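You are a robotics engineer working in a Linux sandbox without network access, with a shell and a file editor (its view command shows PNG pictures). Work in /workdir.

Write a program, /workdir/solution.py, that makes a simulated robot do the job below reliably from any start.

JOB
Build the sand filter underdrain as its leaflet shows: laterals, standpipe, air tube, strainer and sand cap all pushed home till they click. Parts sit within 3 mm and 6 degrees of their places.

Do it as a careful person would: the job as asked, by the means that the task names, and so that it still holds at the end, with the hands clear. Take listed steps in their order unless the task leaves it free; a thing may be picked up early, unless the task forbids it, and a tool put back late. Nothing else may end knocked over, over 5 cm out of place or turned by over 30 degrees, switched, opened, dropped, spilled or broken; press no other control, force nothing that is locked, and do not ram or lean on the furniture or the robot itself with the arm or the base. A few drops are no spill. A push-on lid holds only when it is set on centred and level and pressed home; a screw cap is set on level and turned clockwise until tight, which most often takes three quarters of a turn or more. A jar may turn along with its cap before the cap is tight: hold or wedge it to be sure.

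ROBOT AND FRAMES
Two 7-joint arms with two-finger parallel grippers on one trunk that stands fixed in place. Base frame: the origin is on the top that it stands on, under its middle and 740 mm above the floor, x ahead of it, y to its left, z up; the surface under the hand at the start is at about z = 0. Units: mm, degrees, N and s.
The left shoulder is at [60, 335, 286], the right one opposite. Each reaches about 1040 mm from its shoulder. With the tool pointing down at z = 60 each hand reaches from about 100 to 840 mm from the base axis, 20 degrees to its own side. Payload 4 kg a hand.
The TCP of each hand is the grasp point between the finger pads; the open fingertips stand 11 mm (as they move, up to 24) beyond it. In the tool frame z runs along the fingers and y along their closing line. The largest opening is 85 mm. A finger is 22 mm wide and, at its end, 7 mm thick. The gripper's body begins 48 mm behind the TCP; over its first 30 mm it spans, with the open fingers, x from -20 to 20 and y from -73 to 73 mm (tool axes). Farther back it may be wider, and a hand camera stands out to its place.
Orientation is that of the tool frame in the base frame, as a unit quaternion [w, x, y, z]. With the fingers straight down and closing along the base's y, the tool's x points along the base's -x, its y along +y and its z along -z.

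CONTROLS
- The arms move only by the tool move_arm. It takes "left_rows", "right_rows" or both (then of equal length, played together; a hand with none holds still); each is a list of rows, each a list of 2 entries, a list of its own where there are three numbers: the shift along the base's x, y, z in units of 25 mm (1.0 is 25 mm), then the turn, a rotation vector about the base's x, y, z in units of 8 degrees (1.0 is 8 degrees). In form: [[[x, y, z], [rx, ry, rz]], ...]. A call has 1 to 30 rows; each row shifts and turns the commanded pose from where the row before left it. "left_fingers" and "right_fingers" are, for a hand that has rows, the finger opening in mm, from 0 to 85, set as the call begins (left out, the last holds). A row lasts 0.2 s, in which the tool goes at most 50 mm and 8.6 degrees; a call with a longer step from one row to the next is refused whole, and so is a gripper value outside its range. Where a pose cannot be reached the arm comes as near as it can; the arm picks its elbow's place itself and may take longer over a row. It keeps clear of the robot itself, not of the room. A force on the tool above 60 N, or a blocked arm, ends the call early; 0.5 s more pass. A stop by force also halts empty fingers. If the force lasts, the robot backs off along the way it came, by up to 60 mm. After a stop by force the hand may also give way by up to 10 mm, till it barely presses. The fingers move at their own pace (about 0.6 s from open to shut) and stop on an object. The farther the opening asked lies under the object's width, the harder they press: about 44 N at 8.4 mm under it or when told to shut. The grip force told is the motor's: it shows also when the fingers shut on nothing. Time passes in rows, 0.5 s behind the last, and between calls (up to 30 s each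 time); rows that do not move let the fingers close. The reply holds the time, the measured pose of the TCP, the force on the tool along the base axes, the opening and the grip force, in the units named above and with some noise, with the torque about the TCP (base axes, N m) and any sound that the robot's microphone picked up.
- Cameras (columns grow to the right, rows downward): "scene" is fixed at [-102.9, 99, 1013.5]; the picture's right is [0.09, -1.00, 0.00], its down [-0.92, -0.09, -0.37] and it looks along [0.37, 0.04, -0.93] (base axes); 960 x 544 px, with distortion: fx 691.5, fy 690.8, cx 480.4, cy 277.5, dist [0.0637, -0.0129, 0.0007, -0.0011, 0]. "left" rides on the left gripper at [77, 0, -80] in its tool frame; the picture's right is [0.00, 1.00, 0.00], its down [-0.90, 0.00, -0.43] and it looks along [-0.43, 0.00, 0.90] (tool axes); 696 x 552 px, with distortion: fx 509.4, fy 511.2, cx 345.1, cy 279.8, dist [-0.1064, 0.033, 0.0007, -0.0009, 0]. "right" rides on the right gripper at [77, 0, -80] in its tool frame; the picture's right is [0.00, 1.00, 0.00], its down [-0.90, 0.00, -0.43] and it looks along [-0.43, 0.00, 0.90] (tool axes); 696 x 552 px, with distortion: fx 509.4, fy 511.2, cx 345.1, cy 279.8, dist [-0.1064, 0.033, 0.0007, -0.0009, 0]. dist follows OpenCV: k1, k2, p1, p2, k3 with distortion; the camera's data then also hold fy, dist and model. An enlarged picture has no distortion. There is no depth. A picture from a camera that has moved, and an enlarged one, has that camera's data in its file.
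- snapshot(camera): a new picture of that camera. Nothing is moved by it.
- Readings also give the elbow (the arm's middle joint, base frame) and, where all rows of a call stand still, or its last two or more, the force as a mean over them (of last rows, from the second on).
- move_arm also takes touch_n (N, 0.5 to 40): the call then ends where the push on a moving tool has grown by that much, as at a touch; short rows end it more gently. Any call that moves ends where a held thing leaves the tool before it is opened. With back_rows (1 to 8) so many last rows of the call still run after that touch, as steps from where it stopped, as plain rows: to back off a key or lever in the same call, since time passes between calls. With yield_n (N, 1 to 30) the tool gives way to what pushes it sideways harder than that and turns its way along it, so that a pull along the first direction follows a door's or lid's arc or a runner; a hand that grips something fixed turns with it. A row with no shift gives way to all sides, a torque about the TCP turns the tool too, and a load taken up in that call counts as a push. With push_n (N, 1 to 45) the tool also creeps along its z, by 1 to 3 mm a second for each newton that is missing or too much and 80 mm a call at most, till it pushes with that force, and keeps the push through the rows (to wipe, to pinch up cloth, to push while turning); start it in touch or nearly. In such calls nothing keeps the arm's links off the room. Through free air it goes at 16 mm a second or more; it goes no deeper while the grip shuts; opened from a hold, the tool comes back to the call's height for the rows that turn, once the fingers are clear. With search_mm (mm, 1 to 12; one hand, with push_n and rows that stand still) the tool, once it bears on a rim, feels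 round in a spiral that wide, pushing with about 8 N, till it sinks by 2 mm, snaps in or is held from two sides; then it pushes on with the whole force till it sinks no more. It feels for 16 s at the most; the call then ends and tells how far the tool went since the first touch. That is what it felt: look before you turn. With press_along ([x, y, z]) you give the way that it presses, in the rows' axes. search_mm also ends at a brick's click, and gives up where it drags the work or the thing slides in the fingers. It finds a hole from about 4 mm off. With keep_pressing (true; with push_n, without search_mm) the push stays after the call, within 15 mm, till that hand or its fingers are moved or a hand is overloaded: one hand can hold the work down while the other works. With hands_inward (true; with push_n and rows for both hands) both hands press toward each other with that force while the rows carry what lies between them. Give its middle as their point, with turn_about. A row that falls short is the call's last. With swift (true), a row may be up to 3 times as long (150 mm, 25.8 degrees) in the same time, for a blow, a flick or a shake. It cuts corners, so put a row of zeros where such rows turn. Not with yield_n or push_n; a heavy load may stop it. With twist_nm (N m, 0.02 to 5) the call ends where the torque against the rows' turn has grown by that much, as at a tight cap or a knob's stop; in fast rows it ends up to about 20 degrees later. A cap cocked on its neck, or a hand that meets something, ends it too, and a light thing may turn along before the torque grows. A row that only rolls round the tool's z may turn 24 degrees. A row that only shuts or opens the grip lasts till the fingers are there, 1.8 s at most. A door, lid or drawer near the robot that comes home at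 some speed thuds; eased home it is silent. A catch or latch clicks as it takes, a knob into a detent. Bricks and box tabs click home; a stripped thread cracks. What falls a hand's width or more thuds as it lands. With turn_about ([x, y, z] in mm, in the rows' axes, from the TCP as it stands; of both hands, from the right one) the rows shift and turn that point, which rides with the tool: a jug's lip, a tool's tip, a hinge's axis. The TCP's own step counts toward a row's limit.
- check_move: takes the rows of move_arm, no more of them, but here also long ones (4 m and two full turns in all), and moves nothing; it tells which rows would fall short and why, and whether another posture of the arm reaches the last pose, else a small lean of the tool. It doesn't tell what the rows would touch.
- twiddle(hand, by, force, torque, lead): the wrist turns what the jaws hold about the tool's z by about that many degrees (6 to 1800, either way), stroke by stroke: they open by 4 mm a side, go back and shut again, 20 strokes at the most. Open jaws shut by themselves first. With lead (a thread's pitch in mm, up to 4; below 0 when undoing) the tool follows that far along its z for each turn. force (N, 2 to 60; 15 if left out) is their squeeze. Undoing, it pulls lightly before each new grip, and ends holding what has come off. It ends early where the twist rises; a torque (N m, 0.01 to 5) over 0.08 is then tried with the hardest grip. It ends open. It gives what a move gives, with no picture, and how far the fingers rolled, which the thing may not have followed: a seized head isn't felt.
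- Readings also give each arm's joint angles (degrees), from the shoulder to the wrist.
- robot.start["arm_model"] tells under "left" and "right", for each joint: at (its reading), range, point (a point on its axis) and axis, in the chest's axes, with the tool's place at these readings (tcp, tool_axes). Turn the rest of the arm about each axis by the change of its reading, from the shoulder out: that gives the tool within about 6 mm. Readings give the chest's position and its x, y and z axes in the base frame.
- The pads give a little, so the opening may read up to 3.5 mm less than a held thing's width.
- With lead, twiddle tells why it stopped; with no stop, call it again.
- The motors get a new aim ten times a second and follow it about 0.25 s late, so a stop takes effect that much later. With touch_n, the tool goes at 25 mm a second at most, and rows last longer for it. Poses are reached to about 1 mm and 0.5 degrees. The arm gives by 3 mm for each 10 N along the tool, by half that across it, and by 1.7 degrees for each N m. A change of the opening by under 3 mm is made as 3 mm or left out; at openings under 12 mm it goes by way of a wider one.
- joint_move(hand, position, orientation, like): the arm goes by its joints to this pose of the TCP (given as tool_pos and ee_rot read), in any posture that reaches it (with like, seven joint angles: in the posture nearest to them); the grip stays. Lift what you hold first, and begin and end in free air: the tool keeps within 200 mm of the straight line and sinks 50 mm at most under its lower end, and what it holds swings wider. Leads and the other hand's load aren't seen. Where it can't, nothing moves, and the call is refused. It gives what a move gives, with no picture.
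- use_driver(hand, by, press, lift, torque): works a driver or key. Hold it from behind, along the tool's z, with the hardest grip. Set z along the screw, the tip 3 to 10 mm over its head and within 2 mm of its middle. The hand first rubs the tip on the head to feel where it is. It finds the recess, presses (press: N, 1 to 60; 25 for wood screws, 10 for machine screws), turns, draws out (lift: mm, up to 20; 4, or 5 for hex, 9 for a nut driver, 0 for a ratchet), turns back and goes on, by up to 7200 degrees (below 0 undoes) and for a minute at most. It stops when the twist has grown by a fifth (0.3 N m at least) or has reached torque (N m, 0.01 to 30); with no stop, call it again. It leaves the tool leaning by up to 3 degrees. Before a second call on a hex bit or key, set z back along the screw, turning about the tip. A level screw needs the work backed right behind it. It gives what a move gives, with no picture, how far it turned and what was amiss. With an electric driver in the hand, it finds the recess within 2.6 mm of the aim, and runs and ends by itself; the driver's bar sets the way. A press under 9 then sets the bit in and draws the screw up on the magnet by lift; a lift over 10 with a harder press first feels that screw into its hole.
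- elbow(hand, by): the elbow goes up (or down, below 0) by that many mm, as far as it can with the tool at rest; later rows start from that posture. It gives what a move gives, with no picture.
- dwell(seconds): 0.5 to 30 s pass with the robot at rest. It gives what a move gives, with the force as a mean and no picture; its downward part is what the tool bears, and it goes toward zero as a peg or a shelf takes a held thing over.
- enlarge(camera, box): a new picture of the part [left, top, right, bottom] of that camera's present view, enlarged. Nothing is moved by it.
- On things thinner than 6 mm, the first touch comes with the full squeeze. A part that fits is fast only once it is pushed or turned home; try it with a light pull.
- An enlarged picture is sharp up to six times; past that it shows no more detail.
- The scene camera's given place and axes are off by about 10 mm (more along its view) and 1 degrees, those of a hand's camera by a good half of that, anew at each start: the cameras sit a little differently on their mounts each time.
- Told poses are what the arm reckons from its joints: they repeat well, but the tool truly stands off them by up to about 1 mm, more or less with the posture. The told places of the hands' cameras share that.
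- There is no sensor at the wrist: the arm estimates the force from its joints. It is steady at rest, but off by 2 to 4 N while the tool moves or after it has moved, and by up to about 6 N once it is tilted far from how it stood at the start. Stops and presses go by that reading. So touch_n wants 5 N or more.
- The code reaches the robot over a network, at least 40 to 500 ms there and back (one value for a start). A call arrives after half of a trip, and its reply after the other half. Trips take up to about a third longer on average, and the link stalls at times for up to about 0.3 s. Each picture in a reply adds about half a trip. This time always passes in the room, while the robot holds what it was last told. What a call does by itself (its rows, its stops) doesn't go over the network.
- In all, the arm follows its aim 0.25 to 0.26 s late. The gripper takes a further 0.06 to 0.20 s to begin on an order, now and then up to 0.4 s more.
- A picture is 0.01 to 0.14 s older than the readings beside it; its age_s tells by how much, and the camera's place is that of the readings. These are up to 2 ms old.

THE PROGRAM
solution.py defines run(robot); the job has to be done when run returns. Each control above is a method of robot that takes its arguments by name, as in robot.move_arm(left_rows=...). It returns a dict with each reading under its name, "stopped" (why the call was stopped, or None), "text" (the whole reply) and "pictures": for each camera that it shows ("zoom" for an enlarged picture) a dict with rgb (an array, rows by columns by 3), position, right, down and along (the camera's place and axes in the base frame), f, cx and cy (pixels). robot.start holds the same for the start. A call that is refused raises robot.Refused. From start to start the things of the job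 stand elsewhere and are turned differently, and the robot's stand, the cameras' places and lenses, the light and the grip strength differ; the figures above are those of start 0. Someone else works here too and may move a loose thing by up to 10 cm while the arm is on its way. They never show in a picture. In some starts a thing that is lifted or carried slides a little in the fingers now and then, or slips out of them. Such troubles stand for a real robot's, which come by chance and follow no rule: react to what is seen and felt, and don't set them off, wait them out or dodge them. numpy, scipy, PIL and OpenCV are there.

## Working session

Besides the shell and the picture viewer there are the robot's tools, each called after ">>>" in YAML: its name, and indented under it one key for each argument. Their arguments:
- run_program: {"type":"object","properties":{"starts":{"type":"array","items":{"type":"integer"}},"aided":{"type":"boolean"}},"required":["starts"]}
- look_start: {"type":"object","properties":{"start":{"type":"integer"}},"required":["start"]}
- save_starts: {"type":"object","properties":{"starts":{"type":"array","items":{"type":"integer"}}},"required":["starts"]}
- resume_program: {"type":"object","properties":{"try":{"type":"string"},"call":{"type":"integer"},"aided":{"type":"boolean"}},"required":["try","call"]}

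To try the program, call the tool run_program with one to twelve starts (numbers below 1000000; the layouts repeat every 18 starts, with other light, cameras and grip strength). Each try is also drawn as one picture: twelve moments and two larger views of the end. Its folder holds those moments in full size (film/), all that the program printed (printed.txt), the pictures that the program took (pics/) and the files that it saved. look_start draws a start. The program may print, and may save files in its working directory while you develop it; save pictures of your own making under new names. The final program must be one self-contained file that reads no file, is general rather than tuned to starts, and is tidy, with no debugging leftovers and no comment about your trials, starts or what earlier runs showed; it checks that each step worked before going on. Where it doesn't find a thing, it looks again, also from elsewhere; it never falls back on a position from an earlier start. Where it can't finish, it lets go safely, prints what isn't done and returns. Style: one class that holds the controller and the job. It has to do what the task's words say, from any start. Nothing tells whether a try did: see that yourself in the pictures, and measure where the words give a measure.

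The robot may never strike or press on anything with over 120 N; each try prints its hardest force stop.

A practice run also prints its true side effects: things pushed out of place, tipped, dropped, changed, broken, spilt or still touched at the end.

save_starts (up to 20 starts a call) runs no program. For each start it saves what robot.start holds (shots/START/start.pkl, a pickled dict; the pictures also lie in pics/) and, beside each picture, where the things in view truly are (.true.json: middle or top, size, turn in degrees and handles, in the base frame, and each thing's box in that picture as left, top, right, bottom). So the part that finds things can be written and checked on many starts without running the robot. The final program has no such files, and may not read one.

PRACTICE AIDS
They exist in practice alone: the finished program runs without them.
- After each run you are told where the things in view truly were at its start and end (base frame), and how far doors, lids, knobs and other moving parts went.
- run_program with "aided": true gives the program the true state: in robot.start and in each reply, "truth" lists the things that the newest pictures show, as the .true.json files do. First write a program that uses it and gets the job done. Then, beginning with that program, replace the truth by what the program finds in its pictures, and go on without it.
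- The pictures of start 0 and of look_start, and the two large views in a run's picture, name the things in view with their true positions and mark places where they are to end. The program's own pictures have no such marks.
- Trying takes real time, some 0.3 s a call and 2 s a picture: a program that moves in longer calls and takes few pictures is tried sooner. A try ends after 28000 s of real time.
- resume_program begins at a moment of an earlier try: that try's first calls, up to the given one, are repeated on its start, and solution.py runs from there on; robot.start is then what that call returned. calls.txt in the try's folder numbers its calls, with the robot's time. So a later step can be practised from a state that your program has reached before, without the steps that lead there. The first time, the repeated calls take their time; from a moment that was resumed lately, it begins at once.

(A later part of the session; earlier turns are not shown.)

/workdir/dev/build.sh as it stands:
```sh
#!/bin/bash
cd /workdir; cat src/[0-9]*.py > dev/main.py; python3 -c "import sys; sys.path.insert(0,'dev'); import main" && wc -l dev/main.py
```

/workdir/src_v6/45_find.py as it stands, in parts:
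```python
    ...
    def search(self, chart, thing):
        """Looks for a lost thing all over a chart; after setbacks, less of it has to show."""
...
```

```bash
cd /workdir; grep -n -E "STOP|TROUBLE|INJECT|shove|HEARD|BUG|REFUSED" runs/037_start502/log.txt | cut -c1-200; echo; awk '$1>=355 && $1<=470' runs/037_start502/log.txt | cut -c1-190 | head -60
```

```text
29:  71  119.6   STOP joint_move stopped (right hand): the held thing left the tool at [193.9  66.2 118.4]
30:  71  119.6 TROUBLE the right arm was stopped on its way: stopped (right hand): the held thing left the tool; the commanded pose is now the measured one
66: 169  293.3 INJECT drop lateral [306.7 341.1 105.9]
67: 172  297.4 TROUBLE injected
92: 214  372.6 shove lateral
107: 300  501.4   STOP move_arm stopped in row 4 (right hand): the held thing left the tool at [270.3 110.3 105.8]
117: 331  551.3 INJECT drop lateral [227.  417.8 129.4]
118: 334  555.5 TROUBLE injected
130: 364  596.5 INJECT drop lateral [343.3 271.9 122.5]
131: 367  600.6 TROUBLE injected
145: 389  635.6   STOP move_arm stopped in row 6 (left hand): the force on the tool changed by as much as was asked at [336.3 292.1  64.6]
146: 389  635.6 TROUBLE the left hand was stopped in row 6 (left hand): the force on the tool changed by as much as was asked; the commanded pose now lies on the row's line, as far along as the tool g
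213: 636 1008.0 TROUBLE the lateral is not in the fingers
222: 665 1059.2 INJECT drop lateral [303.6 131.6 151.6]
223: 668 1063.2 TROUBLE injected
275: 915 1427.1   STOP move_arm stopped in row 4 (right hand): the held thing left the tool at [271.  111.7 106. ]
289: 996 1549.8   STOP move_arm stopped in row 4 (right hand): the held thing left the tool at [274.  109.5 108.3]
308:1084 1692.2 INJECT drop air tube [178.3 -18.7 184.7]
309:1085 1693.2   HEARD thud
310:1087 1696.2 TROUBLE injected
325:1117 1752.7   STOP move_arm stopped in row 7 (right hand): the force on the tool changed by as much as was asked at [ 185.3 -130.    37.5]
326:1117 1752.7 TROUBLE the right hand was stopped in row 7 (right hand): the force on the tool changed by as much as was asked; the commanded pose now lies on the row's line, as far along as the tool
346:1202 1884.1 INJECT drop brace [338.   71.3 401.9]
347:1203 1885.4   HEARD thud
348:1205 1888.2 TROUBLE injected
356:1213 1896.9 shove brace
386:1339 2092.1 INJECT drop basket [320.  175.  419.6]
387:1340 2093.4   HEARD thud
388:1342 2096.2 TROUBLE injected
422:1462 2275.7 INJECT drop strainer [223.5 -96.9 114.7]
423:1465 2279.8 TROUBLE injected
457:1576 2462.4 INJECT drop cap [324.9 242.2 343.3]
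458:1577 2463.4   HEARD thud
459:1579 2466.2 TROUBLE injected

 355  582.8   settle lateral 0.72 0.98 [211.1 288.8  27.3] [-0.  1.  0.] err [ 1.  -1.2  0.4] tilt 89.8/90
 361  591.1   lifted w 24.8
 364  596.5 INJECT drop lateral [343.3 271.9 122.5]
 367  600.6 TROUBLE injected
 367  600.6 recover
 370  604.1 ==== next_move
 375  611.1   settle lateral 0.53 1.00 [369.4 289.   26.3] [-0.  1.  0.] err [-0.7 -1.  -0.3] tilt 89.6/90
 376  611.1   settle lateral 0.45 0.57 [307.9 291.6  -6.9] [0.1 0.9 0.4] err [-2.  -7.4 -7.7] tilt 65.0/90
 377  611.1   settle lateral 0.60 0.83 [266.8 311.6  20.9] [-0.   1.   0.1] err [-1.2  0.5 -1.2] tilt 86.4/87
 377  611.1   track 0.85 0.97 0.90 0.86 0.85 0.97 hub [270.  108.4   9. ] lost ['lateral']
 378  611.1   settle lateral 0.44 0.91 [348.7 325.1  30.1] [-0.4 -0.9 -0.1] err [ 0.6  2.5 -2.6] tilt 94.3/84
 379  611.1   settle lateral 0.61 0.93 [293.1 211.   20.9] [0.5 0.9 0.1] err [-0.2 -0.9 -0.3] tilt 83.7/84
 379  611.1 fit_part lateral
 379  611.1 relocate lateral
 379  611.1 park lateral
 379  611.1 grasp lateral left cost 195 lean 15 q[ -3  18   0 129 -13  37 130]
 387  632.2   settle lateral 0.72 0.97 [294.4 210.5  21.1] [0.5 0.9 0.1] err [ 1.  -1.4 -0.1] tilt 83.7/84
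 389  635.6   STOP move_arm stopped in row 6 (left hand): the force on the tool changed by as much as was asked at [336.3 292.1  64.6]
 389  635.6 TROUBLE the left hand was stopped in row 6 (left hand): the force on the tool changed by as much as was asked; the commanded pose now lies on the row's line, as far along as the 
 389  635.6 recover
 392  639.7 ==== next_move
 398  650.7   settle lateral 0.54 0.96 [292.5 209.7  21. ] [0.5 0.9 0.1] err [-0.4 -1.4 -0.1] tilt 83.7/84
 399  650.7   settle lateral 0.59 0.98 [370.9 287.9  26.3] [-0.  1.  0.] err [ 0.4 -1.2 -0.2] tilt 89.5/90
 400  650.7   settle lateral 0.49 0.53 [316.5 294.4  -6.9] [-0.   0.9  0.4] err [ 0.5 -5.4 -7.7] tilt 65.0/90
 401  650.7   settle lateral 0.57 0.99 [267.8 308.6  26.7] [-0.   1.   0.1] err [-0.3 -2.5  3.7] tilt 87.3/87
 401  650.7   track 0.76 0.96 0.76 0.90 0.86 hub [270.3 108.2   9. ] lost []
 401  650.7 fit_part lateral
 401  650.7 relocate lateral
 401  650.7 park lateral
 401  650.7 grasp lateral right cost 304 lean -0 q[66 53  0 57  0 63 -3]
 411  672.7   settle lateral 0.66 1.00 [292.7 212.   21.7] [0.5 0.9 0.1] err [-0.1  0.9  0.1] tilt 84.1/84
 417  682.9   lifted w 21.6
 417  682.9 put_down right .. ..
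 422  689.4   grip [0.19, 0.28, 0.18, 0.96, 0.96, 0.53, 0.94, 0.54, 0.51, 0.6, 0.46, 0.54, 0.53, 0.46, 0.35, 0.42, 0.34, 0.35] d [12.   0.9  1.3 -0.   0.1  0. ] err [12.9  8.2 -1.2] tilt 89.
 426  697.0 ==== next_move
 432  703.8   settle lateral 0.48 0.20 [114.6 -32.1  14.2] [0.8 0.5 0.5] err [ 5.8  5.6 22.3] tilt 62.1/90
 433  703.8   settle lateral 0.64 0.51 [317.  293.4 -11.9] [-0.   0.9  0.4] err [  0.3  -5.2 -14.3] tilt 65.6/90
 433  703.8   track 0.62 0.77 0.97 0.79 0.85 0.83 0.97 hub [269.7 110.8   9. ] lost []
 433  703.8 relocate strainer
 433  703.8 park strainer
 433  703.8 grasp strainer right cost 34 lean -30 q[ 34  36   0 111 -27  57 -30]
 440  717.9   settle strainer 0.87 1.00 [234.8 -47.4  16.9] [-1.   0.3  0. ] err [ 1.3  1.  -0. ] tilt 89.8/90
 446  726.8   lifted w 15.7
 446  726.8 put_down right .. ..
 449  729.8   grip [0.81] d [ 0.8 -0.9  0.4 -0.1  1.5 -0.1] err [ 1.   0.9 -0.8] tilt 91.5/90
 453  736.8 ==== next_move
 458  743.1   settle lateral 0.66 0.44 [317.5 293.4 -11.9] [-0.   0.9  0.4] err [  0.8  -5.1 -14.3] tilt 65.6/90
 458  743.1   track 0.60 0.76 0.98 0.75 0.86 0.81 0.97 hub [270.1 111.    9. ] lost []
 458  743.1 fit_part lateral
 458  743.1 grasp lateral right cost 87 lean 35 q[ 41  51 -26  86   2  76 146]
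 466  762.2   settle lateral 0.53 1.00 [115.6 -33.2  22.1] [0.9 0.5 0. ] err [13.1  8.2  3.2] tilt 88.0/90
```

```bash
cd /workdir; awk '$1>=466 && $1<=700' runs/037_start502/log.txt | cut -c1-230 | head -60; echo; awk '$1>=1084 && $1<=1260' runs/037_start502/log.txt | cut -c1-200 | head -60
```

```text
 466  762.2   settle lateral 0.53 1.00 [115.6 -33.2  22.1] [0.9 0.5 0. ] err [13.1  8.2  3.2] tilt 88.0/90
 472  771.2   lifted w 24.8
 493  799.9   holding F [-5.9  1.2 38.2] at [269.3 111.  102.3] [ 0. -0. -1.] planned [270.1 111.  103. ]
 493  799.9 insert right [ 26. -15.  30.]
 495  801.1   grip [0.29, 0.26, 0.22, 0.36, 0.21, 0.19, 0.75, 0.26] d [13.2  1.1  9.3  0.1  1.7 -0.1] err [-0.1  1.3  0.6] tilt 91.9/92
 495  801.1   seat [0.78] d [-0.1 -0.5 -0.7 -0.1 -0.1  0.1] err [-0.   1.5 -0.7] tilt 0.1/0
 500  807.2   grip [0.77] d [ 1.   0.1 -2.1 -0.   1.9  0.1] err [0.5 1.7 0.1] tilt 91.7/92
 500  807.2   seat [0.79] d [-0.  -0.   0.2  0.1  0.   0.1] err [-0.   1.5 -0.5] tilt 0.1/0
 521  829.5   drive lateral 330 right CLICK end 0.3/27 str 47 : 15.1/1(0.3,0) 12.4/1(0.4,1) 1.9/4(0.8,1) 1.9/6(0.7,2) 1.8/9(0.7,2) 1.8/12(0.5,2) 1.7/17(0.7,3) 1.6/19(0.6,4) 1.6/22(0.7,4) 1.5/25(0.6,5) 0.4/27(0.5,6) 0.3/2(0.7,2)
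 525  836.6 ==== next_move
 537  860.8   settle lateral 0.68 0.98 [371.2 289.2  26.3] [-0.  1.  0.] err [-0.4  1.1 -1.2] tilt 89.5/90
 537  860.8   track 0.75 0.69 0.68 0.78 0.98 0.76 0.86 0.80 0.98 hub [270.1 110.9   9. ] lost []
 537  860.8 fit_part lateral
 537  860.8 grasp lateral left cost 130 lean 45 q[-79  42 -31 123  -9  53 145]
 549  884.1   settle lateral 0.52 0.92 [269.  302.5  19.5] [-0.   1.   0.1] err [ 1.  -9.7 -2.2] tilt 86.0/87
 555  893.2   lifted w 24.3
 580  926.6   holding F [-2.3  0.5 37.6] at [269.8 112.2 102.2] [-0. -0. -1.] planned [270.1 110.9 103. ]
 580  926.6 insert left [ 0. 30. 30.]
 582  927.7   grip [0.36, 0.37, 0.3, 0.64, 0.27, 0.32, 0.31, 0.26, 0.35, 0.29, 0.31, 0.66, 0.3, 0.64, 0.31, 0.3] d [-2.4 -0.2 -9.8  0.   4.  -0. ] err [ 0.5 -1.   0.3] tilt 93.7/94
 582  927.7   seat [0.84] d [ 0.5 -2.8 -0.4  0.1  0.   0.2] err [ 0.7 -1.9 -0.4] tilt 0.1/0
 587  934.2   grip [0.7] d [-0.1 -0.3  0.4  0.1  0.1 -0.1] err [ 0.5 -1.8  0.4] tilt 90.0/90
 587  934.2   seat [0.84] d [ 0.3 -0.1  0.1 -0.  -0.1 -0. ] err [ 1.  -2.  -0.3] tilt 0.1/0
 603  951.3   drive lateral 90 left CLICK end 0.4/22 str 65 : 14.3/1(0.8,0) 11.9/2(0.3,1) 1.7/7(0.1,0) 1.6/13(0.4,1) 1.4/17(0.5,2) 0.4/22(0.1,2) 0.4/0(0.2,3)
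 607  958.5 ==== next_move
 619  979.0   settle lateral 0.62 0.98 [371.4 286.9  26.2] [-0.  1.  0.] err [-0.1 -0.2 -1.2] tilt 89.5/90
 620  979.0   settle lateral 0.62 0.45 [316.  296.6   6.5] [-0.   1.   0.1] err [  0.3   2.8 -11.1] tilt 81.3/90
 620  979.0   track 0.74 0.96 0.75 0.82 0.79 hub [270.8 108.3   9. ] lost []
 620  979.0 fit_part lateral
 620  979.0 relocate lateral
 620  979.0 park lateral
 620  979.0 grasp lateral right cost 177 lean -0 q[68 63  0 39 -4 70 24]
 630  998.6   settle lateral 0.51 1.00 [315.  302.6  29.1] [ 0.  1. -0.] err [0.1 9.6 0.6] tilt 91.4/90
 631 1001.7   NOTE right hand out of reach, approached as far as the arm can row 3 (row 3: joint 4 at its end (1 is at the shoulder); short by 12.0 mm and 4.0 degrees)
 632 1003.4   NOTE right hand out of reach, approached as far as the arm can row 3 (row 3: joint 4 at its end (1 is at the shoulder); short by 5.0 mm and 1.0 degrees)
 634 1005.7   NOTE right hand out of reach, approached as far as the arm can row 1 (row 1: joint 4 at its end (1 is at the shoulder); short by 13.0 mm and 2.0 degrees)
 636 1008.0 TROUBLE the lateral is not in the fingers
 636 1008.0 recover
 638 1010.2 ==== next_move
 643 1019.1   track 0.91 0.67 0.62 0.74 0.76 0.97 0.77 0.88 0.79 0.97 hub [270.4 110.8   9. ] lost ['lateral']
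 644 1019.1   settle lateral 0.67 1.00 [314.6 295.1  26.5] [0. 1. 0.] err [-0.3  2.1  0. ] tilt 89.6/90
 644 1019.1 fit_part lateral
 644 1019.1 grasp lateral left cost 140 lean 45 q[ -12   56   58  118  -52   91 -163]
 656 1045.4   settle lateral 0.71 0.98 [315.6 291.9  27.3] [-0.  1.  0.] err [ 0.5 -1.1  0.4] tilt 89.9/90
 662 1054.0   lifted w 24.8
 665 1059.2 INJECT drop lateral [303.6 131.6 151.6]
 668 1063.2 TROUBLE injected
 668 1063.2 recover
 671 1066.6 ==== next_move
 676 1073.8   settle lateral 0.63 1.00 [370.7 287.   26.2] [-0.  1.  0.] err [-0.8 -0.1 -1.3] tilt 89.6/90
 676 1073.8   track 0.64 0.86 0.96 0.91 0.84 0.83 0.97 hub [270.4 108.8   9. ] lost ['lateral']
 677 1073.8   settle lateral 0.59 0.71 [350.8 175.2  23.4] [ 0.8  0.6 -0. ] err [-0.6 -1.2  0.7] tilt 90.6/91
 677 1073.8 fit_part lateral
 677 1073.8 relocate lateral
 677 1073.8 park lateral
 677 1073.8 grasp lateral left cost 197 lean 15 q[  4  34   0 104 -13  54 146]
 685 1094.8   settle lateral 0.76 0.89 [351.8 174.9  23.4] [ 0.8  0.6 -0. ] err [ 0.3 -1.5  0.8] tilt 90.5/91
 691 1103.7   lifted w 24.8
 691 1103.7 put_down left .. ..
 696 1109.7   grip [0.71, 0.7, 0.69, 0.71, 0.36, 0.36, 0.51, 0.42, 0.52, 0.39, 0.34, 0.38, 0.3, 0.32, 0.27, 0.27, 0.67, 0.38, 0.67, 0.36, 0.67, 0.39, 0.29, 0.26, 0.23, 0.14, 0.65, 0.65, 0.67, 0.36, 0.7, 0.17, 0.22, 0.14, 0.2, 0.18
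 700 1117.9 ==== next_move

1084 1692.2 INJECT drop air tube [178.3 -18.7 184.7]
1085 1693.2   HEARD thud
1087 1696.2 TROUBLE injected
1087 1696.2 recover
1090 1699.7 ==== next_move
1097 1711.9   settle strainer 0.05 1.00 [199.5 -70.   16.3] [-0.9 -0.5  0.2] err [ 29.3 -50.    2. ] tilt 77.9/90
1097 1711.9   track 0.92 hub [271.8 112.5   9. ] lost ['air tube', 'strainer']
1098 1711.9   settle air tube 0.84 1.00 [ 280.2 -214.8   27.2] [-0.8  0.6 -0. ] err [-1.6  8.9 14. ] tilt 90.1/90
1099 1711.9   settle strainer 0.22 0.90 [ 55.8 410.    2.1] [ 0.2 -0.2  1. ] err [-101.2  432.8   -2.5] tilt 16.9/90
1100 1711.9   settle strainer 0.32 0.89 [  5.3 452.5   7.6] [0.8 0.6 0. ] err [-143.4  486.4   -9.1] tilt 88.6/90
1101 1711.9   settle strainer 0.28 1.00 [452.3 -60.5  34.4] [ 0.4  0.  -0.9] err [298.  -34.1   5.3] tilt 159.0/90
1102 1711.9   settle strainer 0.33 1.00 [471.1 209.5  20.1] [-0.3  0.1  0.9] err [307.7 236.9  15.3] tilt 20.8/90
1105 1727.8   track 0.92 0.60 0.84 0.86 0.89 hub [271.9 112.4   9. ] lost ['strainer']
1106 1727.8   settle strainer 0.91 1.00 [169.4 -18.8  17.1] [-0.9 -0.5  0. ] err [-0.8  0.7  0.1] tilt 89.8/90
1106 1727.8 fit_part air tube
1106 1727.8 grasp air tube right cost 123 lean 45 q[ 13  42   0 120 -31  62 146]
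1115 1748.9   settle air tube 0.80 0.72 [ 97.7 -66.9  15. ] [ 0.8 -0.7 -0. ] err [-6.6  7.3  1.6] tilt 90.2/90
1117 1752.7   STOP move_arm stopped in row 7 (right hand): the force on the tool changed by as much as was asked at [ 185.3 -130.    37.5]
1117 1752.7 TROUBLE the right hand was stopped in row 7 (right hand): the force on the tool changed by as much as was asked; the commanded pose now lies on the row's line, as far along as the tool got
1117 1752.7 recover
1120 1756.8 ==== next_move
1127 1773.5   track 0.92 0.61 0.97 0.76 0.85 0.81 0.94 hub [271.9 112.7   9. ] lost []
1127 1773.5 fit_part air tube
1127 1773.5 grasp air tube left cost 248 lean 35 q[ 57  66 -22  48   2  98 148]
1141 1796.7   settle air tube 0.92 0.74 [104.5 -76.2  14.2] [ 0.8 -0.6  0. ] err [ 0.4 -1.7  1.2] tilt 90.0/90
1147 1805.1   lifted w 7.6
1150 1813.9 insert left [-36.   0.  46.]
1152 1815.0   grip [0.86] d [ 1.3 -1.4  1.   0.2 -0.  -0.2] err [ 0.5 -1.4 -0.4] tilt 0.8/1
1152 1815.0   seat [0.81] d [ 0.2 -2.8 -0.5 -0.1  0.1  0.3] err [ 0.1 -1.1 -0.5] tilt 0.1/0
1157 1820.9   grip [0.85] d [-0.3 -0.4 -0.2  0.  -0.  -0. ] err [ 0.3 -1.6  0.4] tilt 0.3/0
1157 1820.9   seat [0.81] d [ 0.5  0.5 -0.2  0.   0.1 -0.2] err [ 0.5 -0.6 -0.7] tilt 0.2/0
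1173 1837.9   drive air tube v left CLICK end 0.9/17 str 37 : 17.0/2(0.4,1) 14.6/1(0.5,1) 2.0/6(0.8,1) 1.8/12(1.1,2) 0.9/17(0.7,1) 1.1/-2(1.1,2)
1175 1841.1 ==== next_move
1180 1848.5   track 0.94 0.58 0.58 0.58 0.58 0.59 0.58 0.59 0.76 0.84 0.81 0.97 hub [272.  110.1   9. ] lost []
1180 1848.5 fit_part brace
1180 1848.5 grasp brace right cost 92 lean 50 q[52 62  0 58 12 98 16]
1193 1869.1   settle brace 0.80 1.00 [370.3 -57.9   8.9] [-0. -0.  1.] err [ 0.1  1.6 -0.1] tilt 0.1/0
1199 1878.4   lifted w 39.2
1202 1884.1 INJECT drop brace [338.   71.3 401.9]
1203 1885.4   HEARD thud
1205 1888.2 TROUBLE injected
1205 1888.2 recover
1208 1891.6 ==== next_move
1212 1896.9   track 0.92 0.61 0.85 0.97 hub [271.7 112.4   9. ] lost ['brace']
1213 1896.9   settle brace 0.87 1.00 [453.4 125.    8.6] [ 0. -0.  1.] err [-0.3  1.8 -0.4] tilt 0.1/180
1213 1896.9 fit_part brace
1213 1896.9 relocate brace
1213 1896.9 park brace
1213 1896.9 shove brace
1222 1921.7 ==== next_move
1227 1930.8   track 0.93 0.58 0.58 0.58 0.58 0.58 0.57 0.59 0.86 0.79 0.93 hub [271.8 112.7   9. ] lost ['brace']
1228 1930.8   settle brace 0.85 1.00 [413.4 126.1   8.7] [0. 0. 1.] err [-0.7  1.7 -0.3] tilt 0.1/180
1228 1930.8 fit_part brace
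1228 1930.8 relocate brace
1228 1930.8 park brace
1228 1930.8 grasp brace left cost 29 lean 75 q[40 36  0 99 13 56 38]
1241 1960.2   settle brace 0.80 0.96 [414.2 123.6   8.8] [-0. -0.  1.] err [ 0.  -0.9 -0.3] tilt 0.3/180
1247 1969.2   lifted w 40.8
1247 1969.2 put_down left .. ..
1252 1974.9   grip [0.83] d [-0.4 -0.3 -0.3 -0.1 -0.2  0.1] err [ 0.3 -0.5  0.3] tilt 0.3/180
```

```bash
cd /workdir; python3 - <<'E'
import glob,re,numpy as np
for f in sorted(glob.glob('runs/0[23]*_start*/log.txt')):
    L=open(f).read().split('\n'); n=0; bad=[]
    for i,l in enumerate(L):
        if ' grasp ' in l and i+1<len(L):
            for m in L[i+1:i+4]:
                if 'settle' in m and 'err' in m:
                    e=np.array(re.search(r'err \[(.*?)\]',m).group(1).split(),float); n+=1
                    if np.linalg.norm(e)>4.5: bad.append(m.split()[0]+':'+' '.join(m.split()[3:6])+str(e))
                    break
    if n: print(f.split('/')[1],n,bad)
E
```

```text
020_start0 16 []
020_start1 15 []
020_start2 13 []
020_start4 3 []
020_start7 16 []
021_start2 5 []
022_start112 17 ['184:lateral 0.31 1.00[51.3 -1.3 -0.2]']
022_start113 16 []
022_start114 15 ['212:lateral 0.21 0.98[15.4  4.2 -0. ]']
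022_start116 15 []
022_start117 11 []
022_start118 15 ['470:lateral 0.49 1.00[-0.2 -6.4 -1.9]']
022_start119 16 []
022_start120 16 []
022_start121 14 ['77:basket 0.12 1.00[10.1 87.3 -0.3]']
022_start122 14 []
022_start125 13 []
022_start3 13 ['575:lateral 0.46 0.92[ 0.3 -0.3 -5.8]']
023_start117 1 ['591:lateral 0.25 0.90[ 22.4 -14.8  -7.7]']
026_start3 2 []
027_start3 2 []
029_start216 20 []
029_start217 17 ['89:basket 0.22 1.00[-45.7  40.7   5.5]']
029_start218 14 []
029_start219 14 []
029_start220 17 []
029_start223 16 ['272:lateral 0.60 1.00[-2.   5.2 12.8]']
029_start224 15 []
029_start225 16 []
029_start228 15 []
029_start230 15 []
029_start231 59 ['780:lateral 0.43 1.00[ 1.1 -5.5  4.2]']
029_start232 18 []
031_start232 6 []
032_start231 9 []
034_start308 14 []
034_start310 14 []
034_start319 10 []
035_start3 2 []
036_start3 1 []
037_start500 26 []
037_start502 35 ['466:lateral 0.53 1.00[13.1  8.2  3.2]', '549:lateral 0.52 0.92[ 1.  -9.7 -2.2]', '630:lateral 0.51 1.00[0.1 9.6 0.6]', '1115:air tube 0.80[-6.6  7.3  1.6]']
037_start503 21 ['760:air tube 0.77[-2.5  5.  -6.9]', '1018:air tube 0.68[-30.1  -0.5   4.7]']
037_start507 24 []
037_start511 23 ['798:air tube 0.76[-15.9   8.6  -6.5]', '833:air tube 0.76[-16.6   8.7   1.1]']
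037_start516 26 ['458:lateral 0.32 0.94[ 0.3 29.5 -3.9]']
```

```bash
cd /workdir; cat src/[0-9]*.py > solution.py; cp solution.py dev/final_v6.py; bash dev/build.sh; awk 'length>100' solution.py | wc -l; python3 -m pyflakes solution.py 2>&1 | head; python3 -c "import ast;ast.parse(open('solution.py').read())"; grep -n -E "open\(|pickle|import os|truth" solution.py
```

```text
1826 dev/main.py
0
python3.13: No module named pyflakes
```

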